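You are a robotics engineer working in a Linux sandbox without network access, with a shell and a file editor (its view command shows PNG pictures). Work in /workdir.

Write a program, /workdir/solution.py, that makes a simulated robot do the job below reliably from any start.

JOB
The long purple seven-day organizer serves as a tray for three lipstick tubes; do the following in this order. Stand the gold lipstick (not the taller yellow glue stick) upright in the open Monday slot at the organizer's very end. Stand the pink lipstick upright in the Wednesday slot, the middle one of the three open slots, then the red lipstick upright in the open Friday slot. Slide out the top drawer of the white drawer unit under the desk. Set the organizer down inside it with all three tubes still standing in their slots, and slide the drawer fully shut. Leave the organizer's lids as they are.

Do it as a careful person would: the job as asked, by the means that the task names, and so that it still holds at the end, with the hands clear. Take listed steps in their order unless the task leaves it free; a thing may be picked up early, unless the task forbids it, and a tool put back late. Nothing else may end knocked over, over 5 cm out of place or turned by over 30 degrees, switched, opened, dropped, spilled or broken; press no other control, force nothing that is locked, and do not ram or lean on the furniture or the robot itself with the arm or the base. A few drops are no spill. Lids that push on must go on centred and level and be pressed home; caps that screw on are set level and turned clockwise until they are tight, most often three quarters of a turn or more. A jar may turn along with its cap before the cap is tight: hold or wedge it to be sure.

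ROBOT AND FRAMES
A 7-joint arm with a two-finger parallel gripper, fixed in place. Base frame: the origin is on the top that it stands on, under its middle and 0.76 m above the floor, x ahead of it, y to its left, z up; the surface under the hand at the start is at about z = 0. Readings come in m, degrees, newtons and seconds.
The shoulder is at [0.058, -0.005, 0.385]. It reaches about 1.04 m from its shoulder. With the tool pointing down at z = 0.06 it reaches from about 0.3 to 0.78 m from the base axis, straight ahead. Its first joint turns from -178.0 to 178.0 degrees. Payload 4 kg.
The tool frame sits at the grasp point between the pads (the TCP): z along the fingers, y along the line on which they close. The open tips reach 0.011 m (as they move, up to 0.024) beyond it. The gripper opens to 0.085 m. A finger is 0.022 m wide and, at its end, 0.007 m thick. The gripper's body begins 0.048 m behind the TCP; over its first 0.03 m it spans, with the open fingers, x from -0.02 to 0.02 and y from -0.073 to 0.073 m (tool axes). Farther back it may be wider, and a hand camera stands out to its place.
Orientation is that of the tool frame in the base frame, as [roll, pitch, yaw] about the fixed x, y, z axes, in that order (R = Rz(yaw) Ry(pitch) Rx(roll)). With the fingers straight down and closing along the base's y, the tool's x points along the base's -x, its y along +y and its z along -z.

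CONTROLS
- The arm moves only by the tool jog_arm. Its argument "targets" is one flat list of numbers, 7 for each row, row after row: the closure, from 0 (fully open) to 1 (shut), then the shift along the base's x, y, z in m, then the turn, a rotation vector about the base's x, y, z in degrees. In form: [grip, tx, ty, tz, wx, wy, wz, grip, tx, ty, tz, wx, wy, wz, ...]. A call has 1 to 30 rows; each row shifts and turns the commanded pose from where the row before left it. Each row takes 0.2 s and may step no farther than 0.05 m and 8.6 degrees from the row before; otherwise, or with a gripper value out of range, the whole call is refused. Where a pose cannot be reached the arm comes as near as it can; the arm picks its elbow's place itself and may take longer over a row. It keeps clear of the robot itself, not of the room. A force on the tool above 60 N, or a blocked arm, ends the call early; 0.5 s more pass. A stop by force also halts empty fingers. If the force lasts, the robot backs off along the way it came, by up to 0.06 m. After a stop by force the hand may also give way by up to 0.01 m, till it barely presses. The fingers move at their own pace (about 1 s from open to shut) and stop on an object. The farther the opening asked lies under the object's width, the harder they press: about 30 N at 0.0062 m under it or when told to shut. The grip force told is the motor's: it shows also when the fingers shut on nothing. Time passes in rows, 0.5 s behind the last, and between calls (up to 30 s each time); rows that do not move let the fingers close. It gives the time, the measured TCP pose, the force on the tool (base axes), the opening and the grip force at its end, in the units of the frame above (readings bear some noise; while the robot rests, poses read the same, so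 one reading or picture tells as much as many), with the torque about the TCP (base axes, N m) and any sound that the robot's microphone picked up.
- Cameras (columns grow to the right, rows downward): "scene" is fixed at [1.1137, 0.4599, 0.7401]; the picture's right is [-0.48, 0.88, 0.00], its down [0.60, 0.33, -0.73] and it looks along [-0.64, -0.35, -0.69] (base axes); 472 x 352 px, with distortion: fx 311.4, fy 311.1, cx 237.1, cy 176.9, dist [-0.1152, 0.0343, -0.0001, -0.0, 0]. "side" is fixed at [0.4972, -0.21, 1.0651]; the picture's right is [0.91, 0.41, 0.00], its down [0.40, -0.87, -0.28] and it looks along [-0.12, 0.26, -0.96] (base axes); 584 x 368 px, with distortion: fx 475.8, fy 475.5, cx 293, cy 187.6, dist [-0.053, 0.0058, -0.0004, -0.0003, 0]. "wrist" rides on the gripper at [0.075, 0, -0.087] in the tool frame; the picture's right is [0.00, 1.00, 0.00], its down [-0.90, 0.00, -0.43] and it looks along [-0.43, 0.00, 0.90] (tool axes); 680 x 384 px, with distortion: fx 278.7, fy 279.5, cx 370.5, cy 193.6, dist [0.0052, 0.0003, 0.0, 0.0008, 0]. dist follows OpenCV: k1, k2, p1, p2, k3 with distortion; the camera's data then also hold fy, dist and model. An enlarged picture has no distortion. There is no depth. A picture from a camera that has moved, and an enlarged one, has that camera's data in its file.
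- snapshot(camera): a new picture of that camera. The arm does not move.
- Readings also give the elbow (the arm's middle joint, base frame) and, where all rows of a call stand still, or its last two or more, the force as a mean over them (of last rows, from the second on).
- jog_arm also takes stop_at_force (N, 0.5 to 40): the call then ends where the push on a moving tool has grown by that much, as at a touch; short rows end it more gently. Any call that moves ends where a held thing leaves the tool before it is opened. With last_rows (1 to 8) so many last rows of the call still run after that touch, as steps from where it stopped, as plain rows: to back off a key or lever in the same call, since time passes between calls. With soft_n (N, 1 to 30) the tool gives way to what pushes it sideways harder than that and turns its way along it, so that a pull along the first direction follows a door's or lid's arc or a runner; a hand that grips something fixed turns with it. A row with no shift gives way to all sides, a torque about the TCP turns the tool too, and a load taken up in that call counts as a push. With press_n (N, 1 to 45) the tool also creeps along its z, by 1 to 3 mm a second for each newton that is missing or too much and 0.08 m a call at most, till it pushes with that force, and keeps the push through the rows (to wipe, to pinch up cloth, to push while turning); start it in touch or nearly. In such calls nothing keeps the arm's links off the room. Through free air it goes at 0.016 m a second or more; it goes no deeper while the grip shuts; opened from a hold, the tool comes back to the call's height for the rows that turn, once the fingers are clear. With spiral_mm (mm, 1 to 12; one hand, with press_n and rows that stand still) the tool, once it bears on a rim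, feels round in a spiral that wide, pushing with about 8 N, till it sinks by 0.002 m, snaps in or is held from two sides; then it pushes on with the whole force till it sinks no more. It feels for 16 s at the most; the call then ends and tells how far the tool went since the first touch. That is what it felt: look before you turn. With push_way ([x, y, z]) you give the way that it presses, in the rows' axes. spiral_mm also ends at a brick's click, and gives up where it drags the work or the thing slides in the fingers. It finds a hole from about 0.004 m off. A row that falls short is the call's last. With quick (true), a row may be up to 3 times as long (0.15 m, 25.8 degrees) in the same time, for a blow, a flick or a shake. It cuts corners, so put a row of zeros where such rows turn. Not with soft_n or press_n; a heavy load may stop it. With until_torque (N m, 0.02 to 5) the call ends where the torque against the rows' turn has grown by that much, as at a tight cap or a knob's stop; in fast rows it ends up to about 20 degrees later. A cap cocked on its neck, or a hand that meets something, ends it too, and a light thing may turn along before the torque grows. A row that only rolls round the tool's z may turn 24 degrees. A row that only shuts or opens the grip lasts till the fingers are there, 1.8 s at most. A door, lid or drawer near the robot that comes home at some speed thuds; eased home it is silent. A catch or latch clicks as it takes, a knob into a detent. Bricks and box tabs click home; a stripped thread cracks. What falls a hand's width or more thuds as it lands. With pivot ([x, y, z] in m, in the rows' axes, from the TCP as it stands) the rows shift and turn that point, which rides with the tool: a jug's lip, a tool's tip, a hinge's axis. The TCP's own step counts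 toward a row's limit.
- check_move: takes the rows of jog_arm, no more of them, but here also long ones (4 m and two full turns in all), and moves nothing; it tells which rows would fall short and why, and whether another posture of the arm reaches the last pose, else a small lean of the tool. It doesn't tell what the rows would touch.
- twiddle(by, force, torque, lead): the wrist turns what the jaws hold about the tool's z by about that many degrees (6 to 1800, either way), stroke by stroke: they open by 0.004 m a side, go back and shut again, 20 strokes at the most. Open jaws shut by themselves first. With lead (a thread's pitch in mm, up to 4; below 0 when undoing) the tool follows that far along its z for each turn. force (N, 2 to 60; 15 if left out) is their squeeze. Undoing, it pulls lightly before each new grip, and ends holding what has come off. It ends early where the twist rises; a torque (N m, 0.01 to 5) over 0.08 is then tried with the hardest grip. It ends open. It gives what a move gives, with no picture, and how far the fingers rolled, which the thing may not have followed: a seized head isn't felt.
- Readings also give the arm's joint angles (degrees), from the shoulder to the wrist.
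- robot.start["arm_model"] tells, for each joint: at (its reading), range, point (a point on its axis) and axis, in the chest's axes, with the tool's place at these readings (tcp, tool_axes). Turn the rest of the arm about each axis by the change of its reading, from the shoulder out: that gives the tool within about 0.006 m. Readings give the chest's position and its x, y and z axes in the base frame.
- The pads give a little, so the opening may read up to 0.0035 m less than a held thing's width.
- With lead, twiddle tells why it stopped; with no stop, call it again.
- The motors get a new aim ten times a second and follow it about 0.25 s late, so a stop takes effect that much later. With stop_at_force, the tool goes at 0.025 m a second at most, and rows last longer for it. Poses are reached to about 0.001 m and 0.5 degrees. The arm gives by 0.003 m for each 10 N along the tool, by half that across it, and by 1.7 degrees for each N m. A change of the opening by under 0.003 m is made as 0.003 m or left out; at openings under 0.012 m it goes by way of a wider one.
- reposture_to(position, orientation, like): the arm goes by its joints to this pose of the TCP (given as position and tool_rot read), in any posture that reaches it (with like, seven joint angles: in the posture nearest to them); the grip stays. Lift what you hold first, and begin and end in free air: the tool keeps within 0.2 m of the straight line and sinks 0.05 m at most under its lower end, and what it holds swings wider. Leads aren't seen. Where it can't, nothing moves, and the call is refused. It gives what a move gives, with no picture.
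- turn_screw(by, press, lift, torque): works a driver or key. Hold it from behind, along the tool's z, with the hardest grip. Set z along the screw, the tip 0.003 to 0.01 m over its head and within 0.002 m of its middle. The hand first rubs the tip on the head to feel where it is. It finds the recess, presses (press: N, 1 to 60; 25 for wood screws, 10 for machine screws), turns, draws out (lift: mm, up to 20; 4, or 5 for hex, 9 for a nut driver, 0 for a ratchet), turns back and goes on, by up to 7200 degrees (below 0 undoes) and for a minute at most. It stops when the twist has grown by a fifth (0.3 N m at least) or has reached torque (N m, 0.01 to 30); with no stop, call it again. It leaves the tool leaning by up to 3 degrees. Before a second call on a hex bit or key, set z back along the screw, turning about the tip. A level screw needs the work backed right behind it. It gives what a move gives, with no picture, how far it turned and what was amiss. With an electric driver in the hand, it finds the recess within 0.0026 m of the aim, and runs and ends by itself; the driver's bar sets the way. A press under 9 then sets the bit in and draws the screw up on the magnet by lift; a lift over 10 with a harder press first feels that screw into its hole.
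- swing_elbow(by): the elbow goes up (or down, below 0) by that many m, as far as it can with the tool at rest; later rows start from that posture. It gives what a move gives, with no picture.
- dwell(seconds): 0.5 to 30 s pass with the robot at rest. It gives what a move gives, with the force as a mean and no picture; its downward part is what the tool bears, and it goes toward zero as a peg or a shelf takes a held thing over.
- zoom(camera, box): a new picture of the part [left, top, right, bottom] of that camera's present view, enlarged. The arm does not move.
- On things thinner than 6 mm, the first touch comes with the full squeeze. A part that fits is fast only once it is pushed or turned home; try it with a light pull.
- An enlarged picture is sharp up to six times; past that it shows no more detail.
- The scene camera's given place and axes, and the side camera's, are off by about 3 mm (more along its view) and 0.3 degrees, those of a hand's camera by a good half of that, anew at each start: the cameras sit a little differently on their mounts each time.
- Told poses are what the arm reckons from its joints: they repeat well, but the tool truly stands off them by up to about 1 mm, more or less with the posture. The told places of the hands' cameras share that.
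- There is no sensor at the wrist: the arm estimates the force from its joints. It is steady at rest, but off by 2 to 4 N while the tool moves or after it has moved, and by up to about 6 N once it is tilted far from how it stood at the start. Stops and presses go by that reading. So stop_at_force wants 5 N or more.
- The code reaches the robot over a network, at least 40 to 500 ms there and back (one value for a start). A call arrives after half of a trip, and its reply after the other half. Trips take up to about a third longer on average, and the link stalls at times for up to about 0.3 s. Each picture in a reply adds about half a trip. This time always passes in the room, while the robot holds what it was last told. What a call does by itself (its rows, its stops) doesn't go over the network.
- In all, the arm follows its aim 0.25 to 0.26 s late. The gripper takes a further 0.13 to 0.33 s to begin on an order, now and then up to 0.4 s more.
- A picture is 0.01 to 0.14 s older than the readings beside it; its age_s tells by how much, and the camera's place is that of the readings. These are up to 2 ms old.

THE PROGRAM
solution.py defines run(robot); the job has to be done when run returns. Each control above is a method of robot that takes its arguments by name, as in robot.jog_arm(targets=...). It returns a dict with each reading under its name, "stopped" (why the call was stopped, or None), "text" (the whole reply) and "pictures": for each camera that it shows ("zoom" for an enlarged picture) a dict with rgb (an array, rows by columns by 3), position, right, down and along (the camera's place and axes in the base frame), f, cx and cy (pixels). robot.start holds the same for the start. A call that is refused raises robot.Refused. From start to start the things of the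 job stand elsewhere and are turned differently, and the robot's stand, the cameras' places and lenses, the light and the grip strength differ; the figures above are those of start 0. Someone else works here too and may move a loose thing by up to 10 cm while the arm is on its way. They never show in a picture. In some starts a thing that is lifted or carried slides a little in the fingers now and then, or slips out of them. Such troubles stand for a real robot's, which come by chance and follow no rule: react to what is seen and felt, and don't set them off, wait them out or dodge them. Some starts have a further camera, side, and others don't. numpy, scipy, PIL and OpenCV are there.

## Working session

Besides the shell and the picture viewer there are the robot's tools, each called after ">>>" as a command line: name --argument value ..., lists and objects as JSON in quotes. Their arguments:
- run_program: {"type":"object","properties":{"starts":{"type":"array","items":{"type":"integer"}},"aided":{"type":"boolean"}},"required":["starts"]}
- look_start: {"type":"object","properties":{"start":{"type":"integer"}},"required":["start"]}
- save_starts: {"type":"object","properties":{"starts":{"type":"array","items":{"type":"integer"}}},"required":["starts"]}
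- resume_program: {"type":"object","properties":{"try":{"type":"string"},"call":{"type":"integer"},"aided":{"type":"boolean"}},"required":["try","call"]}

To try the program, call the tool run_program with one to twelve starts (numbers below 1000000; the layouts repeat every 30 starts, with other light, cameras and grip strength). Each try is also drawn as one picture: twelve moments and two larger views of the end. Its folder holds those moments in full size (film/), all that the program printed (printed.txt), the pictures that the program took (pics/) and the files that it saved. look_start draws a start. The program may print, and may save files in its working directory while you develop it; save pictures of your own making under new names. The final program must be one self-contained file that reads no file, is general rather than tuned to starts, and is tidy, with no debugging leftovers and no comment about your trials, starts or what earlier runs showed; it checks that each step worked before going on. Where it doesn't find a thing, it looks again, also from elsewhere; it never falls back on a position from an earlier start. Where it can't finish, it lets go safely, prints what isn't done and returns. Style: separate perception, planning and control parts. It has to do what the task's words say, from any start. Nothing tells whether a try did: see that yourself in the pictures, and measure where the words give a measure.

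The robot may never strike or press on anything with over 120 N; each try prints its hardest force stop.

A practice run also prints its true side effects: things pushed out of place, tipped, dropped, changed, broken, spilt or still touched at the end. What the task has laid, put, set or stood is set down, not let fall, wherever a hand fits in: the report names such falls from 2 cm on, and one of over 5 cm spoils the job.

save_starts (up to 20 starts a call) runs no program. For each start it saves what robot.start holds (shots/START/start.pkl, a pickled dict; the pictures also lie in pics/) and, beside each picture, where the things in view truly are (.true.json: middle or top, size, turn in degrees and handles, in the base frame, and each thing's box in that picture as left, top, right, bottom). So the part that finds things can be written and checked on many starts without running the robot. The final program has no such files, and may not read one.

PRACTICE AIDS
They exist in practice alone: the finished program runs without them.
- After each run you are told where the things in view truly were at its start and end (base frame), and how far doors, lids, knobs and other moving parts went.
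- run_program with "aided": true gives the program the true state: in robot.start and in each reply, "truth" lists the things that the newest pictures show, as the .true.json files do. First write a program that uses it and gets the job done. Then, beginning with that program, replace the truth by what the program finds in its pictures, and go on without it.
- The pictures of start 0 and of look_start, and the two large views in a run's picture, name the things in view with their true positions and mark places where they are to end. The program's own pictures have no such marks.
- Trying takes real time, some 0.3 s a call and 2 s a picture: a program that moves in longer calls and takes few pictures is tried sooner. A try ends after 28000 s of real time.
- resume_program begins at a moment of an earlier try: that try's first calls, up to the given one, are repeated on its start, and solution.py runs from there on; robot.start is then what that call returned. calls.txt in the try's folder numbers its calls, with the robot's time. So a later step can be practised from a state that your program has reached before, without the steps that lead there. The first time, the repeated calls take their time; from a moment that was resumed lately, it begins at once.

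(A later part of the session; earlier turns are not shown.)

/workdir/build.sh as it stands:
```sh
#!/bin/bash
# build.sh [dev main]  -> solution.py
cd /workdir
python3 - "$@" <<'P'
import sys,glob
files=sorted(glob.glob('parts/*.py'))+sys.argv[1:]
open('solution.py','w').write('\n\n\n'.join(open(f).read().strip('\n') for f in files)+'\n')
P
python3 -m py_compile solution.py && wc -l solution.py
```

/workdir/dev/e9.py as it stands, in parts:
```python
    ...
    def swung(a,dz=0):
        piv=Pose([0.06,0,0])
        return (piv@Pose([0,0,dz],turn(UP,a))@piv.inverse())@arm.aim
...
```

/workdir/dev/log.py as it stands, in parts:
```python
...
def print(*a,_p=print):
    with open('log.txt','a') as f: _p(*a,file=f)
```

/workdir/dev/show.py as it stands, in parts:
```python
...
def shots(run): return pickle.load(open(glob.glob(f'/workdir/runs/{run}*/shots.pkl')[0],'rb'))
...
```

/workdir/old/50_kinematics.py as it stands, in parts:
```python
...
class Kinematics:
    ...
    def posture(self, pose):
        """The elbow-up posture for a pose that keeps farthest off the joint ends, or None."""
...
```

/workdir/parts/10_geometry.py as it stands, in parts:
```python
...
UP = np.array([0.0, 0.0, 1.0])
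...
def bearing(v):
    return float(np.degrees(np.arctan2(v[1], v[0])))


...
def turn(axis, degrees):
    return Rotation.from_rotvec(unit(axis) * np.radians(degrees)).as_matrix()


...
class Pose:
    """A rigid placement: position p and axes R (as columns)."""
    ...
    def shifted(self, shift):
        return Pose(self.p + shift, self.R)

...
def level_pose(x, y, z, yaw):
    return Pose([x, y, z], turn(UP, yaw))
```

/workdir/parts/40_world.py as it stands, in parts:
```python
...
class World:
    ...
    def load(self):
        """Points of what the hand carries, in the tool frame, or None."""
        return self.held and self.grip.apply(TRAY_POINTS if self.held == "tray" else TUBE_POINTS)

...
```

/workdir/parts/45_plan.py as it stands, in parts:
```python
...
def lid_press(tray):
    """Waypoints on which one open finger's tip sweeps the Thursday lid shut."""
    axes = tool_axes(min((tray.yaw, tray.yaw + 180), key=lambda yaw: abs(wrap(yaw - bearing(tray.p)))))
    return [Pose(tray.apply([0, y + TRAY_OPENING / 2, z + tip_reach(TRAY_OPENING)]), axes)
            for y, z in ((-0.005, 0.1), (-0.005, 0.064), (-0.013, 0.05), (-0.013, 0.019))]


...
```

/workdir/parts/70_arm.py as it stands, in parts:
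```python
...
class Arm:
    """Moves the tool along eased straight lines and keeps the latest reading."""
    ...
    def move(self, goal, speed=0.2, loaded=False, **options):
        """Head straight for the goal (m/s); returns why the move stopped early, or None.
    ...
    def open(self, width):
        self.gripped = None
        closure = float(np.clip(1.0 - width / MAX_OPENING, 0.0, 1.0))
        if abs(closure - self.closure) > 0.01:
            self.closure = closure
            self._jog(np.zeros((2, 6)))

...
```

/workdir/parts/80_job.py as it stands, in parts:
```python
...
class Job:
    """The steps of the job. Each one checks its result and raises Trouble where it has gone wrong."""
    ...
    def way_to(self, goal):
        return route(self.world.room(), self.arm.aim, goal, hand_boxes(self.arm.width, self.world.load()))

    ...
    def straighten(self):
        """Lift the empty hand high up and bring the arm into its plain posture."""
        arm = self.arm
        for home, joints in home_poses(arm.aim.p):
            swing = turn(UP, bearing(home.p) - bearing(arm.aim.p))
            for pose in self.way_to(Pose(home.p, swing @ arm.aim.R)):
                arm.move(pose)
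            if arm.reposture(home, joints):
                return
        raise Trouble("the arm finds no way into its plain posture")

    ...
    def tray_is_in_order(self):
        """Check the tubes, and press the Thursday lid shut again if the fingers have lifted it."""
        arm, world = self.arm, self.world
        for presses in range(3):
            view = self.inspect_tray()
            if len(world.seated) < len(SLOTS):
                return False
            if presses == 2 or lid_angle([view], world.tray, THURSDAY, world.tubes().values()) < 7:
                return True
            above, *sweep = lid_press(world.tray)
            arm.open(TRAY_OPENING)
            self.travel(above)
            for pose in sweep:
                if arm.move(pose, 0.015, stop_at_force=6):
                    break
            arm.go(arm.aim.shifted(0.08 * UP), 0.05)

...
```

```bash
cd /workdir && python3 - <<'E'
def sub(f,a,b):
    s=open('parts/'+f).read()
    assert s.count(a)==1,(f,a,s.count(a))
    open('parts/'+f,'w').write(s.replace(a,b))
sub('80_job.py','''        """Lift the empty hand high up and bring the arm into its plain posture."""
''','''        """Swing the empty hand away from the stand's post, lift it high up and give the arm its plain posture."""
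''')
sub('80_job.py','''            swing = turn(UP, bearing(home.p) - bearing(arm.aim.p))
            for pose in self.way_to(Pose(home.p, swing @ arm.aim.R)):
                arm.move(pose)
''','''            swung = level_pose(0, 0, max(0.0, 0.25 - arm.aim.p[2]), bearing(home.p) - bearing(arm.aim.p)) @ arm.aim
            for goal in (swung, Pose(home.p, swung.R)):
                for pose in self.way_to(goal):
                    arm.move(pose)
''')
import re,glob,ast
for f in sorted(glob.glob('runs/03[05]*/log.txt')):
    best=[]
    for l in open(f):
        m=re.search(r'\[(-?\d+), (-?\d+), (-?\d+), (-?\d+), (-?\d+), (-?\d+), (-?\d+)\]',l)
        if m and float(l.split()[0])>12: best.append((int(m.group(1)),l.split()[1],m.group(0)))
    print(f,max(best))
E
awk 'length>120' parts/*.py; ./build.sh dev/wrap.py
```

```text
runs/030_start301/log.txt (86, 'straighten', '[86, 11, 54, 119, 15, 31, -45]')
runs/030_start314/log.txt (90, 'straighten', '[90, 12, 57, 118, 14, 31, -46]')
runs/030_start316/log.txt (95, 'slide_drawer<open_drawer', '[95, 103, 66, 96, -27, 20, -35]')
runs/030_start318/log.txt (88, 'straighten', '[88, 12, 54, 118, 16, 32, -49]')
runs/030_start322/log.txt (90, 'slide_drawer<open_drawer', '[90, 109, 76, 90, -49, 24, -16]')
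runs/030_start323/log.txt (81, 'straighten', '[81, 10, 48, 119, 19, 31, -48]')
runs/030_start327/log.txt (87, 'slide_drawer<open_drawer', '[87, 102, 66, 90, -18, 18, -40]')
runs/030_start329/log.txt (88, 'slide_drawer<open_drawer', '[88, 104, 69, 90, -28, 20, -32]')
runs/035_start30011/log.txt (93, 'straighten', '[93, 13, 62, 118, 10, 30, -42]')
runs/035_start30077/log.txt (108, 'slide_drawer<open_drawer', '[108, 82, 20, 79, 75, 49, -102]')
runs/035_start617/log.txt (108, 'slide_drawer<open_drawer', '[108, 82, 20, 79, 75, 48, -102]')
runs/035_start621/log.txt (109, 'slide_drawer<close_drawer', '[109, 64, 22, 92, 28, 9, -84]')
1819 solution.py
```

>>> run_program --starts '[617,30081]'

```text
start 617: the program ran to its end; ended at 496 s after 277 calls; force stops 0; side effects: none; picture: runs/037_start617/film.png
truly, at the start (base frame, m): lipstick middle [0.347, 0.276, 0.033], turned 45.0 degrees; pill organizer Monday cell top [0.294, 0.41, 0.004], turned 53.0 degrees; lipstick middle [0.467, 0.382, 0.033], turned 45.0 degrees; pill organizer Wednesday cell top [0.331, 0.46, 0.004], turned 53.0 degrees; lipstick middle [0.269, 0.325, 0.033], turned 45.0 degrees; pill organizer Friday cell top [0.369, 0.509, 0.004], turned 53.0 degrees; desk top drawer middle [0.598, 0.413, -0.171], slid to 0.0 (shut 0.0, open 0.447); pill organizer middle [0.35, 0.484, 0.01], turned 53.0 degrees; pill organizer monday lid middle [0.267, 0.431, 0.039], turned to 125.0 degrees (shut 0.0, open 125.0); lipstick cap middle [0.269, 0.325, 0.052], turned 45.0 degrees
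truly, at the end (base frame, m): desk top drawer middle [0.598, 0.413, -0.171], slid to 0.0 (shut 0.0, open 0.447); pill organizer middle [0.458, 0.412, -0.196], turned 45.0 degrees; pill organizer wednesday lid middle [0.412, 0.414, -0.167], turned to 125.0 degrees (shut 0.0, open 125.0); pill organizer monday lid middle [0.368, 0.37, -0.167], turned to 125.0 degrees (shut 0.0, open 125.0); pill organizer friday lid middle [0.456, 0.458, -0.167], turned to 125.0 degrees (shut 0.0, open 125.0); lipstick cap middle [0.435, 0.391, -0.151], turned 129.0 degrees; lipstick cap middle [0.389, 0.346, -0.151], turned 113.0 degrees; lipstick cap middle [0.479, 0.435, -0.151], turned 126.0 degrees; eraser middle [0.573, 0.587, 0.006], turned -105.0 degrees; crumpled paper middle [0.561, 0.668, 0.023], turned 85.0 degrees; pill organizer tuesday lid middle [0.417, 0.366, -0.184], turned to -0.0 degrees (shut 0.0, open 125.0); pill organizer thursday lid middle [0.46, 0.41, -0.182], turned to 5.1 degrees (shut 0.0, open 125.0); pill organizer saturday lid middle [0.504, 0.454, -0.184], turned to -0.0 degrees (shut 0.0, open 125.0); pill organizer sunday lid middle [0.526, 0.476, -0.184], turned to -0.0 degrees (shut 0.0, open 125.0); blank coaster middle [0.573, 0.375, 0.003], turned 45.0 degrees; seal embosser lever middle [0.494, 0.256, 0.046], turned to -0.0 degrees (shut 0.0, open 7.0)
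truly, parts that move: desk top drawer slides from 0 (shut) to 447 (open) mm: 0 at the start, 0 to 300.4 on the way, 0 at the end; pill organizer monday lid turns from 0 (shut) to 125 (open) degrees: 125 at the start, 125 to 125 on the way, 125 at the end; pill organizer wednesday lid turns from 0 (shut) to 125 (open) degrees: 125 at the start, 125 to 125 on the way, 125 at the end; pill organizer tuesday lid turns from 0 (shut) to 125 (open) degrees: -0 at the start, -0 to -0 on the way, -0 at the end; pill organizer friday lid turns from 0 (shut) to 125 (open) degrees: 125 at the start, 125 to 125 on the way, 125 at the end; pill organizer thursday lid turns from 0 (shut) to 125 (open) degrees: -0 at the start, -0 to 26.2 on the way, 5.1 at the end; pill organizer saturday lid turns from 0 (shut) to 125 (open) degrees: -0 at the start, -0 to -0 on the way, -0 at the end; badge press lever turns from 0 (shut) to 21 (open) degrees: -0 at the start, -0 to -0 on the way, -0 at the end
Trouble: the fingers have lost what they held
The job is done.

start 30081: the program ran to its end; ended at 352 s after 204 calls; force stops 0; side effects: none; picture: runs/037_start30081/film.png
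truly, at the start (base frame, m): lipstick middle [0.311, 0.24, 0.033], turned 45.0 degrees; pill organizer Monday cell top [0.484, 0.487, 0.004], turned -168.0 degrees; lipstick middle [0.431, 0.346, 0.033], turned 45.0 degrees; pill organizer Wednesday cell top [0.424, 0.473, 0.004], turned -168.0 degrees; lipstick middle [0.233, 0.29, 0.033], turned 45.0 degrees; pill organizer Friday cell top [0.363, 0.46, 0.004], turned -168.0 degrees; desk top drawer middle [0.563, 0.378, -0.171], slid to 0.0 (shut 0.0, open 0.447); pill organizer middle [0.393, 0.467, 0.01], turned -168.0 degrees; pill organizer sunday lid middle [0.302, 0.449, 0.022], turned to -0.0 degrees (shut 0.0, open 125.0); lipstick cap middle [0.233, 0.29, 0.052], turned 45.0 degrees; pill organizer saturday lid middle [0.332, 0.456, 0.022], turned to -0.0 degrees (shut 0.0, open 125.0); pill organizer friday lid middle [0.37, 0.427, 0.039], turned to 125.0 degrees (shut 0.0, open 125.0); pill organizer thursday lid middle [0.393, 0.47, 0.022], turned to -0.0 degrees (shut 0.0, open 125.0); lipstick cap middle [0.311, 0.24, 0.052], turned 45.0 degrees; pill organizer wednesday lid middle [0.431, 0.44, 0.039], turned to 125.0 degrees (shut 0.0, open 125.0); lipstick cap middle [0.431, 0.346, 0.052], turned 45.0 degrees
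truly, at the end (base frame, m): desk top drawer middle [0.563, 0.378, -0.171], slid to -0.0 (shut 0.0, open 0.447); pill organizer middle [0.422, 0.377, -0.196], turned -135.0 degrees; lipstick cap middle [0.403, 0.358, -0.151], turned 137.0 degrees; lipstick cap middle [0.446, 0.402, -0.151], turned 137.0 degrees; eraser middle [0.538, 0.551, 0.006], turned -105.0 degrees; pill organizer saturday lid middle [0.376, 0.336, -0.184], turned to -0.0 degrees (shut 0.0, open 125.0); crumpled paper middle [0.525, 0.633, 0.023], turned 85.0 degrees; pill organizer thursday lid middle [0.42, 0.38, -0.184], turned to -0.0 degrees (shut 0.0, open 125.0); pill organizer sunday lid middle [0.354, 0.314, -0.184], turned to -0.0 degrees (shut 0.0, open 125.0); lipstick cap middle [0.489, 0.443, -0.151], turned 92.0 degrees; pill organizer tuesday lid middle [0.464, 0.423, -0.184], turned to -0.0 degrees (shut 0.0, open 125.0); pill organizer friday lid middle [0.424, 0.331, -0.167], turned to 125.0 degrees (shut 0.0, open 125.0); pill organizer wednesday lid middle [0.468, 0.375, -0.167], turned to 125.0 degrees (shut 0.0, open 125.0); pill organizer monday lid middle [0.512, 0.419, -0.167], turned to 125.0 degrees (shut 0.0, open 125.0); blank coaster middle [0.537, 0.339, 0.003], turned 45.0 degrees; seal embosser lever middle [0.459, 0.22, 0.046], turned to -0.0 degrees (shut 0.0, open 7.0)
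truly, parts that move: desk top drawer slides from 0 (shut) to 447 (open) mm: 0 at the start, 0 to 299.2 on the way, -0 at the end; pill organizer sunday lid turns from 0 (shut) to 125 (open) degrees: -0 at the start, -0 to -0 on the way, -0 at the end; pill organizer saturday lid turns from 0 (shut) to 125 (open) degrees: -0 at the start, -0 to -0 on the way, -0 at the end; pill organizer friday lid turns from 0 (shut) to 125 (open) degrees: 125 at the start, 125 to 125 on the way, 125 at the end; pill organizer thursday lid turns from 0 (shut) to 125 (open) degrees: -0 at the start, -0 to -0 on the way, -0 at the end; pill organizer wednesday lid turns from 0 (shut) to 125 (open) degrees: 125 at the start, 125 to 125 on the way, 125 at the end; seal embosser lever turns from 0 (shut) to 7 (open) degrees: -0 at the start, -0 to -0 on the way, -0 at the end; badge press lever turns from 0 (shut) to 21 (open) degrees: -0 at the start, -0 to -0 on the way, -0 at the end
The job is done.
```

```bash
cd /workdir && head -6 runs/037_start617/log.txt | cut -c1-200; grep -n "##\|lid_angle" runs/037_start617/log.txt; awk '/take_tray/{f=1} f' runs/037_start617/log.txt | cut -c1-190 | head -130
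```

```text
2 survey 2 [-0.0688, 0.4547, 0.2927] [180, 0, -180] F [0, 0, 0] w 0.0199 0 [98, 29, -12, 91, 6, 61, 69] 
    find_tray  ([349.3, 483.3, -2.1] y52.2 t0.0) 0.2s
5 straighten<survey 10 [0.23, 0.3973, 0.2924] [-180, 0, 141] F [0, 0, 1] w 0.0199 0 [64, 24, -4, 99, 2, 58, 73] 
6 straighten<survey 4 [0.2296, 0.3978, 0.3503] [-180, 0, 142] F [2, 0, 0] w 0.0199 0 [63, 20, -5, 93, 2, 67, 73] 
8 straighten<survey 4 [0.2506, 0.4331, 0.3503] [-180, 0, 142] F [0, -2, 1] w 0.0199 0 [64, 25, -2, 85, 1, 70, 75] 
13 REPOSTURE True [0.25, 0.433, 0.35] [66, 25, 0, 85, 0, 70, -6] None
228:    lid_angle  0.0000 0.0s
238:## Trouble: the fingers have lost what they held
281:    lid_angle  25.0000 0.0s
296:    lid_angle  0.0000 0.0s
321:    lid_angle  0.0000 0.0s
355:## The job is done.
294 take_tray 2 [0.3581, 0.4795, 0.1534] [-180, 0, 142] F [3, 0, 2] w 0.0661 0 [49, 51, -17, 79, 17, 53, 72] 
298 take_tray 14 [0.3529, 0.4824, 0.1538] [180, 0, 52] F [1, -1, 1] w 0.0661 0 [62, 49, 6, 80, -6, 51, -2] 
299 take_tray 3 [0.3509, 0.4839, 0.1132] [180, 0, 53] F [1, -2, 2] w 0.0661 0 [62, 53, 6, 80, -6, 47, -2] 
  PIC 36 
    find_tray  ([349.7, 484.8, 0.5] y52.5 t0.0) 0.5s
301 take_tray 2 [0.352, 0.4831, 0.1102] [-180, 0, 53] F [0, 0, 1] w 0.0661 0 [62, 53, 6, 80, -6, 47, -1] 
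305 take_tray_NEAR0 20 [0.3514, 0.4832, 0.0235] [180, 0, 53] F [1, -1, 1] w 0.0661 0 [61, 62, 5, 81, -7, 37, -1] 
307 take_tray_NEAR0 2 [0.3515, 0.4832, 0.0237] [180, 0, 53] F [1, -1, 3] w 0.0458 28 [61, 62, 5, 81, -7, 37, -1] 
309 take_tray 6 [0.3523, 0.4835, 0.0552] [-180, 0, 53] F [3, 0, 1] w 0.0339 0 [61, 59, 5, 80, -6, 41, -1] ['stopped in row 6: the held thing left the tool; the commanded pose is ']
## Trouble: the fingers have lost what they held
313 let_go<recover_NEAR6 2 [0.3523, 0.4835, 0.0552] [-180, 0, 53] F [2, 0, 0] w 0.0619 0 [61, 59, 5, 80, -6, 41, -1] 
316 let_go<recover_NEAR5 11 [0.3524, 0.4832, 0.16] [-180, 0, 53] F [1, 0, 0] w 0.0619 0 [61, 49, 5, 79, -5, 52, -2] 
319 look_at_drawer<read_drawer 13 [0.0341, 0.7761, 0.1597] [180, -30, 45] F [1, 0, 2] w 0.0619 0 [108, 68, 22, 45, 6, 52, -61] 
321 look_at_drawer<read_drawer 6 [0.0355, 0.7756, 0.0297] [-180, -30, 45] F [2, 1, 3] w 0.0619 0 [108, 79, 21, 44, 9, 42, -67] 
  PIC 37 
    drawer_travel  0.3003 0.2s
324 straighten<recover 8 [0.0354, 0.7755, 0.2501] [-180, -30, 45] F [1, 0, 1] w 0.0619 0 [107, 62, 19, 41, 9, 61, -59] 
327 straighten<recover 12 [0.3884, 0.6725, 0.2492] [-180, -30, 18] F [0, 0, 3] w 0.0619 0 [82, 58, 22, 52, 7, 55, -58] 
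328 straighten<recover 5 [0.3885, 0.6721, 0.3513] [-180, -30, 18] F [0, -1, 1] w 0.0619 0 [80, 54, 22, 41, 6, 69, -54] 
332 straighten<recover 9 [0.2498, 0.4329, 0.3495] [-180, -30, 17] F [1, 1, 1] w 0.0619 0 [86, 17, 3, 106, 36, 49, -88] 
337 REPOSTURE True [0.25, 0.433, 0.35] [64, 25, -3, 85, 1, 70, -7] None
340 look_at<inspect_tray 13 [0.3583, 0.4781, 0.3498] [-180, 0, 142] F [1, -1, 1] w 0.0619 0 [48, 39, -21, 63, 13, 80, 76] 
342 look_at<inspect_tray 7 [0.3568, 0.4786, 0.1533] [180, 0, 143] F [1, 0, 2] w 0.0619 0 [49, 51, -17, 79, 17, 52, 73] 
  PIC 38 
    find_tray  ([350.5, 488.4, 0.3] y52.6 t0.0) 0.8s
    tube_in_slot ['gold'] ([290.8, 414.3, 4.3] y52.6 t0.0) 0.0s
    tube_in_slot ['pink'] ([330.0, 464.0, 4.3] y52.6 t0.0) 0.0s
    tube_in_slot ['red'] ([368.6, 514.1, 4.3] y52.6 t0.0) 0.0s
347 look_at_drawer<find_spot 16 [0.2119, 0.5994, 0.1538] [180, -30, 45] F [2, 0, 2] w 0.0619 0 [105, 50, 33, 98, -18, 15, -26] 
349 look_at_drawer<find_spot 6 [0.2114, 0.5994, 0.0297] [-180, -30, 45] F [2, -1, 2] w 0.0619 0 [100, 64, 25, 97, -21, 1, -27] 
  PIC 39 
    bareness  1.0000 0.0s
    bareness  1.0000 0.0s
    bareness  1.0000 0.0s
    bareness  1.0000 0.0s
    bareness  1.0000 0.0s
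    bareness  1.0000 0.0s
    bareness  1.0000 0.0s
    bareness  1.0000 0.0s
    bareness  1.0000 0.0s
352 straighten 8 [0.2111, 0.5989, 0.2502] [-180, -30, 45] F [0, -1, 1] w 0.0619 0 [110, 41, 41, 95, -17, 27, -24] 
354 straighten 5 [0.3179, 0.5506, 0.2497] [-180, -30, 34] F [-1, 1, 2] w 0.0619 0 [100, 40, 41, 97, -18, 26, -23] 
355 straighten 5 [0.3181, 0.5505, 0.3501] [-180, -30, 34] F [1, 0, 0] w 0.0619 0 [103, 33, 46, 89, -12, 41, -25] 
359 straighten 6 [0.2496, 0.4326, 0.3499] [-180, -30, 34] F [2, 1, 2] w 0.0619 0 [88, 12, 10, 112, 31, 37, -66] 
362 REPOSTURE True [0.25, 0.433, 0.35] [64, 25, -4, 85, 2, 70, -8] None
366 look_at<inspect_tray 13 [0.3586, 0.4826, 0.3499] [-180, 0, 142] F [0, -2, 1] w 0.0619 0 [48, 40, -20, 62, 13, 80, 76] 
368 look_at<inspect_tray 7 [0.3586, 0.4819, 0.153] [-180, 0, 143] F [-1, -1, 2] w 0.0619 0 [49, 51, -17, 78, 16, 53, 73] 
  PIC 40 
    find_tray  ([350.4, 488.2, 0.2] y52.6 t0.0) 0.8s
    tube_in_slot ['gold'] ([290.6, 414.1, 4.2] y52.6 t0.0) 0.0s
    tube_in_slot ['pink'] ([329.9, 463.8, 4.2] y52.6 t0.0) 0.0s
    tube_in_slot ['red'] ([368.5, 513.9, 4.2] y52.6 t0.0) 0.0s
    lid_angle  25.0000 0.0s
370 tray_is_in_order 2 [0.3588, 0.4819, 0.1535] [-180, 0, 142] F [0, -1, 2] w 0.0661 0 [49, 51, -17, 78, 16, 53, 73] 
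374 tray_is_in_order 14 [0.3286, 0.5049, 0.1538] [-180, 0, 53] F [1, 0, 0] w 0.0661 0 [65, 50, 6, 78, -6, 53, -5] 
375 tray_is_in_order 3 [0.3285, 0.5053, 0.1167] [-180, 0, 53] F [2, 0, 3] w 0.0661 0 [64, 53, 5, 78, -6, 48, -5] 
379 tray_is_in_order_NEAR11 14 [0.3283, 0.5056, 0.0825] [180, 0, 53] F [2, -1, 2] w 0.0661 0 [65, 57, 6, 79, -7, 45, -5] 
381 tray_is_in_order_NEAR7 8 [0.3344, 0.5001, 0.0679] [-180, 0, 53] F [2, 0, 2] w 0.0661 0 [64, 58, 5, 79, -7, 43, -3] 
384 tray_is_in_order_NEAR0 13 [0.3347, 0.5003, 0.0437] [-180, 0, 53] F [0, 0, 3] w 0.0665 1 [64, 60, 5, 79, -7, 41, -4] ['stopped in row 12: the force on the tool changed by as much as was a
387 tray_is_in_order_NEAR1 11 [0.3342, 0.4998, 0.1232] [-180, 0, 53] F [0, 0, -1] w 0.0661 0 [64, 53, 5, 79, -6, 49, -4] 
388 look_at<inspect_tray 3 [0.3344, 0.4999, 0.1535] [-180, 0, 53] F [1, 0, -1] w 0.0661 0 [64, 50, 5, 78, -5, 52, -4] 
392 look_at<inspect_tray 14 [0.3584, 0.482, 0.1533] [180, 0, 142] F [1, 1, 1] w 0.0661 0 [49, 51, -17, 78, 17, 53, 72] 
  PIC 41 
    find_tray  ([350.6, 488.2, 0.4] y52.6 t0.0) 0.5s
    tube_in_slot ['gold'] ([291.0, 414.1, 4.4] y52.6 t0.0) 0.0s
    tube_in_slot ['pink'] ([330.0, 463.7, 4.4] y52.6 t0.0) 0.0s
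    tube_in_slot ['red'] ([368.7, 514.0, 4.4] y52.6 t0.0) 0.0s
    lid_angle  0.0000 0.0s
396 take_tray 14 [0.352, 0.4867, 0.153] [-180, 0, 52] F [2, 0, 0] w 0.0661 0 [61, 50, 5, 79, -5, 52, -3] 
398 take_tray 3 [0.353, 0.487, 0.1148] [180, 0, 53] F [1, 0, 1] w 0.0661 0 [62, 53, 6, 80, -6, 48, -2] 
  PIC 42 
    find_tray  ([350.0, 488.2, 0.3] y52.6 t0.0) 0.9s
400 take_tray 2 [0.3516, 0.4869, 0.1083] [180, 0, 52] F [2, 0, 1] w 0.0661 0 [62, 54, 6, 80, -6, 47, -2] 
404 take_tray_NEAR0 19 [0.3508, 0.487, 0.0263] [180, 0, 52] F [2, 0, 2] w 0.0661 0 [62, 62, 5, 80, -6, 39, -2] 
406 take_tray_NEAR0 2 [0.3506, 0.4872, 0.0264] [-180, 0, 52] F [1, 0, 2] w 0.0458 28 [62, 62, 5, 80, -6, 39, -2] 
408 take_tray 6 [0.3517, 0.4875, 0.0539] [-180, 0, 53] F [0, 0, -3] w 0.0458 28 [61, 59, 4, 80, -6, 42, -2] 
  PIC 43 
    held_tray  ([348.5, 489.3, 29.0] y53.1 t1.1) 0.1s
412 set_tray_down 13 [0.2474, 0.6227, 0.0534] [-180, -1, 45] F [2, -2, -2] w 0.0458 27 [77, 67, 8, 59, -9, 53, -23] 
415 set_tray_down 15 [0.2467, 0.6226, -0.1495] [180, -1, 45] F [0, 0, 0] w 0.0458 27 [76, 91, 8, 43, -10, 46, -25] 
  PIC 44 
    held_tray  ([244.6, 624.4, -175.0] y45.1 t0.4) 0.1s
420 set_tray_down 23 [0.2471, 0.6222, -0.18] [180, 0, 45] F [1, 0, 0] w 0.0455 28 [76, 96, 8, 38, -10, 47, -25] ['stopped in row 16: the force on the tool changed by as much as was ask']
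421 set_tray_down_NEAR0 2 [0.247, 0.6222, -0.1799] [180, -1, 45] F [0, 0, 2] w 0.0668 0 [76, 95, 8, 39, -10, 46, -25] 
424 set_tray_down_NEAR0 11 [0.2475, 0.6229, -0.0797] [180, -1, 45] F [1, 0, 0] w 0.0668 0 [76, 82, 7, 51, -9, 46, -24] 
426 look_at<inspect_tray 3 [0.2475, 0.6226, -0.0525] [180, -1, 45] F [1, 0, 0] w 0.0668 0 [76, 79, 7, 54, -8, 48, -24] 
429 look_at<inspect_tray 14 [0.252, 0.6169, -0.0528] [180, 0, 135] F [2, 0, 1] w 0.0668 0 [68, 80, -12, 53, 16, 49, 53] 
  PIC 45 
    find_tray  ([245.5, 624.5, -205.6] y45.0 t0.0) 1.5s
    tube_in_slot ['gold'] ([176.5, 559.1, -201.6] y45.0 t0.0) 0.0s
    tube_in_slot ['pink'] ([222.3, 603.3, -201.6] y45.0 t0.0) 0.0s
    tube_in_slot ['red'] ([266.6, 648.2, -201.6] y45.0 t0.0) 0.0s
    lid_angle  0.0000 0.0s
432 slide_drawer<close_drawer 2 [0.2519, 0.617, -0.0528] [180, 0, 135] F [1, 0, 1] w 0.0455 0 [68, 80, -12, 53, 17, 49, 54] 
434 slide_drawer<close_drawer 5 [0.2516, 0.6169, 0.0546] [180, 0, 135] F [1, 0, 1] w 0.0455 0 [67, 68, -14, 58, 16, 55, 54] 
438 slide_drawer<close_drawer 15 [0.1118, 0.7155, 0.0542] [-180, -20, 45] F [0, 0, 1] w 0.0455 0 [101, 70, 22, 60, -8, 39, -45] 
440 slide_drawer<close_drawer 6 [0.132, 0.6943, -0.0257] [-180, -20, 45] F [1, 0, 3] w 0.0455 0 [99, 76, 20, 63, -9, 29, -44] 
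442 slide_drawer<close_drawer 10 [0.1325, 0.6945, -0.0656] [180, -20, 45] F [1, 1, 3] w 0.0455 0 [99, 80, 21, 60, -9, 28, -46] 
444 slide_drawer<close_drawer 2 [0.1321, 0.6949, -0.0655] [180, -20, 45] F [1, 1, 2] w 0.0252 28 [99, 80, 21, 60, -9, 28, -46] 
449 slide_drawer<close_drawer 19 [0.2406, 0.586, -0.0653] [-180, -20, 45] F [-10, 14, 2] w 0.0252 28 [86, 72, 13, 86, -5, 5, -34] 
450 slide_drawer<close_drawer 4 [0.2486, 0.5779, -0.0652] [-180, -20, 45] F [-10, 12, 2] w 0.0252 27 [85, 72, 13, 88, -4, 4, -33] 
452 slide_drawer<close_drawer 4 [0.2487, 0.5778, -0.0652] [-180, -20, 45] F [-1, 2, 3] w 0.0252 28 [85, 72, 13, 87, -4, 5, -33] 
453 slide_drawer<close_drawer 2 [0.2491, 0.5772, -0.0646] [-180, -20, 46] F [2, 1, 2] w 0.0458 0 [84, 72, 12, 88, -4, 4, -32] 
455 slide_drawer<close_drawer 6 [0.2493, 0.5777, -0.0249] [-180, -20, 45] F [1, 0, 0] w 0.0458 0 [85, 67, 13, 90, -4, 7, -32] 
457 slide_drawer<close_drawer 6 [0.2289, 0.5993, 0.0551] [180, -20, 45] F [0, 0, 0] w 0.0458 0 [89, 59, 16, 88, -4, 18, -34] 
459 look_at_drawer<read_drawer 5 [0.1505, 0.6584, 0.0541] [180, -30, 45] F [1, 0, 1] w 0.0458 0 [108, 65, 29, 84, -8, 15, -47] 
460 look_at_drawer<read_drawer 2 [0.1518, 0.6593, 0.0298] [180, -30, 45] F [1, 1, 3] w 0.0458 0 [108, 68, 29, 83, -8, 13, -48] 
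  PIC 46 
    drawer_travel  0.1354 0.2s
462 slide_drawer<close_drawer 2 [0.1521, 0.6595, 0.0298] [180, -30, 45] F [1, 1, 4] w 0.0301 0 [108, 68, 28, 83, -8, 13, -48] 
463 slide_drawer<close_drawer 2 [0.1522, 0.6595, 0.0373] [180, -30, 45] F [1, -1, 2] w 0.0301 0 [108, 67, 29, 84, -8, 14, -48] 
468 slide_drawer<close_drawer 9 [0.174, 0.7071, 0.0374] [120, -34, 89] F [1, -2, 2] w 0.0301 0 [108, 90, 11, 46, 63, 66, -77] 
470 slide_drawer<close_drawer 9 [0.2392, 0.6987, -0.0926] [120, -34, 90] F [1, -1, 2] w 0.0301 0 [102, 107, 14, 30, 64, 62, -78] 
474 slide_drawer<close_drawer_NEAR0 15 [0.2833, 0.6833, -0.1345] [119, -34, 90] F [1, 0, 3] w 0.0301 0 [98, 112, 16, 26, 65, 60, -80] 
476 slide_drawer<close_drawer_NEAR0 2 [0.2833, 0.6833, -0.1341] [119, -34, 90] F [2, -1, 5] w 0.0109 28 [98, 112, 16, 26, 65, 60, -80] 
479 slide_drawer<close_drawer_NEAR0 15 [0.3559, 0.6109, -0.1343] [120, -35, 91] F [-10, 12, 2] w 0.0109 28 [99, 105, 25, 57, 77, 43, -107] 
481 slide_drawer<close_drawer_NEAR2 5 [0.3684, 0.5982, -0.1342] [120, -35, 91] F [-10, 11, 2] w 0.0109 28 [99, 105, 27, 60, 78, 41, -111] 
484 slide_drawer<close_drawer 28 [0.3799, 0.5868, -0.1344] [121, -36, 91] F [1, 0, 2] w 0.0109 28 [100, 105, 29, 63, 81, 38, -116] ['heard: thud', 'stopped in row 15: the force on the tool c
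485 slide_drawer<close_drawer 1 [0.3799, 0.5868, -0.1344] [120, -36, 91] F [1, 1, 2] w 0.0109 27 [100, 105, 29, 63, 81, 38, -116] 
487 slide_drawer<close_drawer 2 [0.3799, 0.5868, -0.1344] [120, -36, 91] F [1, 0, 2] w 0.0297 0 [100, 105, 29, 63, 81, 38, -116] 
489 slide_drawer<close_drawer_NEAR12 9 [0.3351, 0.6029, -0.0921] [120, -34, 90] F [2, 0, 1] w 0.0297 0 [102, 99, 24, 65, 76, 43, -107] 
492 slide_drawer<close_drawer 9 [0.2712, 0.6104, 0.0373] [120, -34, 90] F [3, -1, 2] w 0.0297 0 [108, 82, 20, 79, 74, 48, -102] 
495 look_at_drawer<read_drawer 9 [0.2479, 0.5622, 0.0374] [180, -30, 45] F [2, 1, 1] w 0.0297 0 [106, 66, 41, 104, 68, -16, -119] 
496 look_at_drawer<read_drawer 2 [0.2491, 0.5634, 0.0296] [180, -30, 45] F [1, 0, 3] w 0.0297 0 [106, 67, 41, 103, 66, -16, -118] 
  PIC 47 
    drawer_travel  -0.0000 0.2s
## The job is done.
```

```bash
cd /workdir && awk '$2>365 && $2<392' runs/037_start617/calls.txt; grep -n "def tip_reach" -A6 parts/15_shapes.py; grep -n "def lid_angle" -A28 parts/30_find.py; grep -l "tray_is_in_order" runs/*/log.txt | while read f; do echo $f; grep -A7 "tray_is_in_order.*stopped" $f | cut -c1-110,300-420 | grep "stopped\|thursday\|tray_is" | head -4; done 2>/dev/null | tail -30; cat dev/sh.py | head -30
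```

```text
214 366.0 s jog_arm
215 368.0 s jog_arm
216 368.2 s snapshot
217 370.4 s jog_arm
218 373.9 s jog_arm
219 375.1 s jog_arm
220 378.6 s jog_arm
221 380.9 s jog_arm
222 384.0 s jog_arm
223 386.9 s jog_arm
224 387.2 s check_move
225 388.4 s jog_arm
226 391.9 s jog_arm
40:def tip_reach(opening):
41-    """How far the finger tips stand beyond the TCP."""
42-    return np.sqrt(0.057 ** 2 - (opening / 2 - 0.005) ** 2) - 0.032
43-
44-
45-def finger_boxes(opening):
46-    """Both fingers with their linkage, as (x, y, z) ranges in the tool frame."""
61:def lid_angle(views, tray, day, tubes):
62-    """How far the shut lid of a day has come open, judged by its edges."""
63-    angles = np.arange(0.0, 70.0, 2.5)
64-    scores = np.where(angles == 0, 0.05, 0.0) * len(views)
65-    for view in views:
66-        hidden = view.fingers | view.silhouette([piece for tube in tubes for piece in placed(TUBE, tube)], 2)
67-        scores += [edge_support(view, [lid_piece(day, angle)], tray, hidden) for angle in angles]
68-    return float(angles[np.argmax(scores)])
69-
70-
71-# ------------------------------------------------------------------ perception: the tubes
72-
73-# The ways in which a tube may rest: the freedom that it has then, and how unlikely that way is.
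74-STANDING, LYING = ((0.005, 0.005, 0, 0, 0, 0), 0.0), ((0, 0.008, 0.008, 10, 0, 0), 0.0)
75-SLUMPED, LEANING = ((0.004, 0.004, 0.003, 8, 8, 0), 0.05), ((0.006, 0.006, 0.006, 12, 12, 0), 0.1)
76-
77-
78-def tube_pose(middle, axis):
79-    return Pose(middle - axis * TUBE_LENGTH / 2, axes_along(axis))
80-
81-
82-def tube_middle(tube):
83-    return tube.apply([0, 0, TUBE_LENGTH / 2])
84-
85-
86-def tube_votes(view, colour, middles, axes):
87-    """For many guesses at once: how much more of the colour is inside their outline than around it."""
88-    rays = middles - view.pose.p
89-    rays /= np.linalg.norm(rays, axis=1, keepdims=True)
runs/024_start8/log.txt
runs/037_start617/log.txt
384 tray_is_in_order_NEAR0 13 [0.3347, 0.5003, 0.0437] [-180, 0, 53] F [0, 0, 3] w 0.0665 1 [64, 60, 5, 79, -7
387 tray_is_in_order_NEAR1 11 [0.3342, 0.4998, 0.1232] [-180, 0, 53] F [0, 0, -1] w 0.0661 0 [64, 53, 5, 79, -
from viz import *
S=nshots(sys.argv[1]); cols=int(sys.argv[2]); sc=float(sys.argv[3]); keys=sys.argv[4:]
S=[(i,s) for i,s in enumerate(S) if not keys or str(i) in keys or any(k in s['tag'] for k in keys if not k.isdigit())]
mont([s['pic']['rgb'] for i,s in S],'/tmp/a.png',cols,sc,[f"{i} {s['tag']}" for i,s in S])
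```

```bash
cd /workdir/dev && python3 - <<'E'
import pickle,cv2,numpy as np
S=pickle.load(open('../runs/037_start617/shots.pkl','rb'))
ims=[]
for k in (35,40,41,45):
    im=cv2.imdecode(S[k]['pic']['png'],1)
    h,w=im.shape[:2]
    c=im[60:260,230:510]
    ims.append(cv2.resize(c,None,fx=3,fy=3,interpolation=cv2.INTER_CUBIC))
cv2.imwrite('/tmp/a.png',np.vstack([np.hstack(ims[:2]),np.hstack(ims[2:])])[:,:,::-1])
E
```

```text
(no output)
```

View /tmp/a.png

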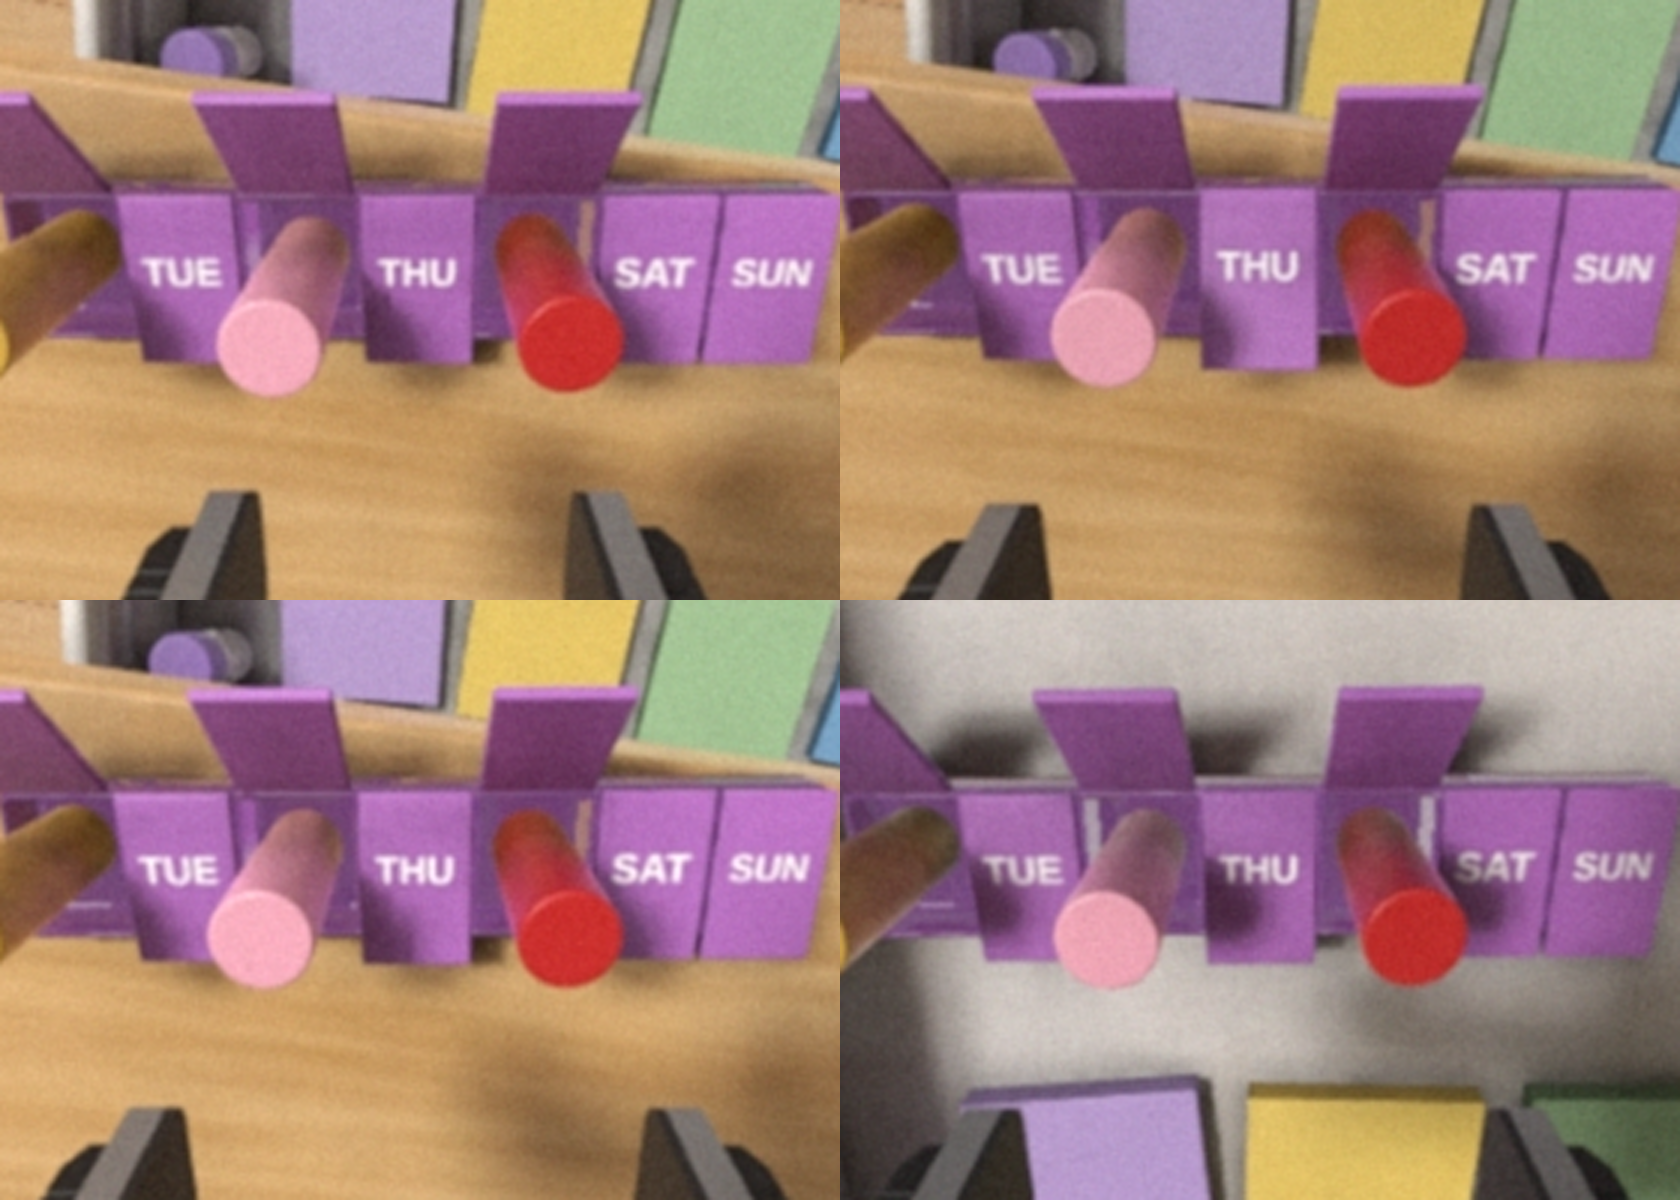

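```bash
cd /workdir && cat > dev/e9.py <<'E'
def run(robot):
    arm=Arm(robot)
    def lid():
        r=robot.snapshot(camera='wrist')
        return [t['now'] for t in r.get('truth',[]) if 'thursday' in t['name']]
    def show(n): r=arm.reading; print(n,r['position'],r['ft_force'],r['gripper_width'],r['stopped'],[l for l in r['text'].split('\n') if 'heard' in l],lid())
    show('start')
    for f in (6,10,15,20):
        arm.move(Pose([*arm.aim.p[:2],0.033],arm.aim.R),0.012,stop_at_force=f); show(f'press {f}')
        arm.move(arm.aim.shifted(0.015*UP),0.03); show('up')
    arm.move(arm.aim.shifted(0.07*UP),0.05); show('up')
E
./build.sh dev/e9.py
```

```text
1765 solution.py
```

>>> resume_program --try "037_start617" --call 221 --aided true

```text
start 617: the program ran to its end; ended at 405 s after 19 calls; force stops 0; side effects: none; picture: runs/038_start617/film.png
truly, at the start (base frame, m): lipstick middle [0.347, 0.276, 0.033], turned 45.0 degrees; pill organizer Monday cell top [0.294, 0.41, 0.004], turned 53.0 degrees; lipstick middle [0.467, 0.382, 0.033], turned 45.0 degrees; pill organizer Wednesday cell top [0.331, 0.46, 0.004], turned 53.0 degrees; lipstick middle [0.269, 0.325, 0.033], turned 45.0 degrees; pill organizer Friday cell top [0.369, 0.509, 0.004], turned 53.0 degrees; desk top drawer middle [0.598, 0.413, -0.171], slid to 0.0 (shut 0.0, open 0.447); pill organizer middle [0.35, 0.484, 0.01], turned 53.0 degrees; pill organizer monday lid middle [0.267, 0.431, 0.039], turned to 125.0 degrees (shut 0.0, open 125.0); lipstick cap middle [0.269, 0.325, 0.052], turned 45.0 degrees
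truly, at the end (base frame, m): lipstick middle [0.29, 0.415, 0.037], turned 120.0 degrees; pill organizer Monday cell top [0.294, 0.414, 0.004], turned 53.0 degrees; lipstick middle [0.33, 0.464, 0.037], turned 137.0 degrees; pill organizer Wednesday cell top [0.332, 0.464, 0.004], turned 53.0 degrees; lipstick middle [0.369, 0.514, 0.037], turned 134.0 degrees; pill organizer Friday cell top [0.369, 0.513, 0.004], turned 53.0 degrees; desk top drawer middle [0.386, 0.626, -0.171], slid to 0.3004 (shut 0.0, open 0.447); pill organizer middle [0.35, 0.488, 0.01], turned 53.0 degrees; desk pedestal drawer1 top [0.429, 0.582, -0.206], turned -135.0 degrees; lipstick cap middle [0.33, 0.464, 0.056], turned 137.0 degrees; lipstick cap middle [0.369, 0.514, 0.056], turned 134.0 degrees; pill organizer wednesday lid middle [0.304, 0.484, 0.039], turned to 125.0 degrees (shut 0.0, open 125.0); pill organizer friday lid middle [0.342, 0.534, 0.039], turned to 125.0 degrees (shut 0.0, open 125.0); pill organizer thursday lid middle [0.353, 0.487, 0.022], turned to -0.0 degrees (shut 0.0, open 125.0); lipstick cap middle [0.29, 0.415, 0.056], turned 120.0 degrees; pill organizer tuesday lid middle [0.315, 0.437, 0.022], turned to -0.0 degrees (shut 0.0, open 125.0)
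truly, parts that move: desk top drawer slides from 0 (shut) to 447 (open) mm: 0 at the start, 0 to 300.4 on the way, 300.4 at the end; pill organizer monday lid turns from 0 (shut) to 125 (open) degrees: 125 at the start, 125 to 125 on the way, 125 at the end; pill organizer wednesday lid turns from 0 (shut) to 125 (open) degrees: 125 at the start, 125 to 125 on the way, 125 at the end; pill organizer tuesday lid turns from 0 (shut) to 125 (open) degrees: -0 at the start, -0 to -0 on the way, -0 at the end; pill organizer friday lid turns from 0 (shut) to 125 (open) degrees: 125 at the start, 125 to 125 on the way, 125 at the end; pill organizer thursday lid turns from 0 (shut) to 125 (open) degrees: -0 at the start, -0 to 26.2 on the way, -0 at the end; pill organizer saturday lid turns from 0 (shut) to 125 (open) degrees: -0 at the start, -0 to -0 on the way, -0 at the end; badge press lever turns from 0 (shut) to 21 (open) degrees: -0 at the start, -0 to -0 on the way, -0 at the end
start [0.3343, 0.5, 0.0678] [1.9, 0.2, 1.8] 0.0661 None [] [26.2]
press 6 [0.3343, 0.5007, 0.0435] [0.5, -0.7, 3.6] 0.0661 stopped in row 15: the force on the tool changed by as much as was asked; the commanded pose now lies on the row's line, as far along as the tool got [] [4.4]
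up [0.3343, 0.4998, 0.0577] [0.1, 0.1, -0.3] 0.0661 None [] [5.1]
press 10 [0.3347, 0.5001, 0.0419] [2.3, -0.8, 2.1] 0.0661 stopped in row 11: the force on the tool changed by as much as was asked; the commanded pose now lies on the row's line, as far along as the tool got ['heard: click'] [0.0]
up [0.3345, 0.5001, 0.0577] [0.0, -0.1, -0.5] 0.0661 None [] [0.0]
press 15 [0.3359, 0.4993, 0.0391] [-0.2, -3.4, 12.0] 0.0675 None [] [-0.0]
up [0.3342, 0.5003, 0.0482] [1.1, -1.0, -0.8] 0.0661 None [] [-0.0]
press 20 [0.3361, 0.4989, 0.0383] [0.8, -3.6, 10.9] 0.0679 None [] [-0.0]
up [0.3344, 0.5005, 0.0485] [1.1, -1.2, -1.2] 0.0661 None [] [-0.0]
up [0.3341, 0.5004, 0.1188] [1.9, -0.4, -0.4] 0.0661 None [] [-0.0]
```

```bash
cd /workdir && python3 - <<'E'
def sub(f,a,b):
    s=open('parts/'+f).read()
    assert s.count(a)==1,(f,a,s.count(a))
    open('parts/'+f,'w').write(s.replace(a,b))
sub('45_plan.py','sweeps the Thursday lid shut."""','sweeps the Thursday lid down and presses it into its catch."""')
sub('45_plan.py','(-0.013, 0.019))]','(-0.013, 0.012))]')
sub('80_job.py','''            for pose in sweep:
                if arm.move(pose, 0.015, stop_at_force=6):
''','''            for pose, force in zip(sweep, (6, 6, 20)):
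                if arm.move(pose, 0.015, stop_at_force=force):
''')
E
awk 'length>120' parts/*.py
cat > dev/e9.py <<'E'
def run(robot):
    job=Job(robot); w=job.world
    w.tray=level_pose(0.3504,0.4882,0,52.6)
    job.eye.offset=pickle_off
    print(job.tray_is_in_order(), w.seated.keys())
pickle_off=np.array(OFF)
E
python3 - <<'E'
import pickle
S=pickle.load(open('/workdir/runs/037_start617/shots.pkl','rb'))
s=open('/workdir/dev/e9.py').read().replace('OFF',str(S[-1]['off'].tolist()))
open('/workdir/dev/e9.py','w').write(s)
E
./build.sh dev/e9.py dev/wrap.py
```

```text
1827 solution.py
```

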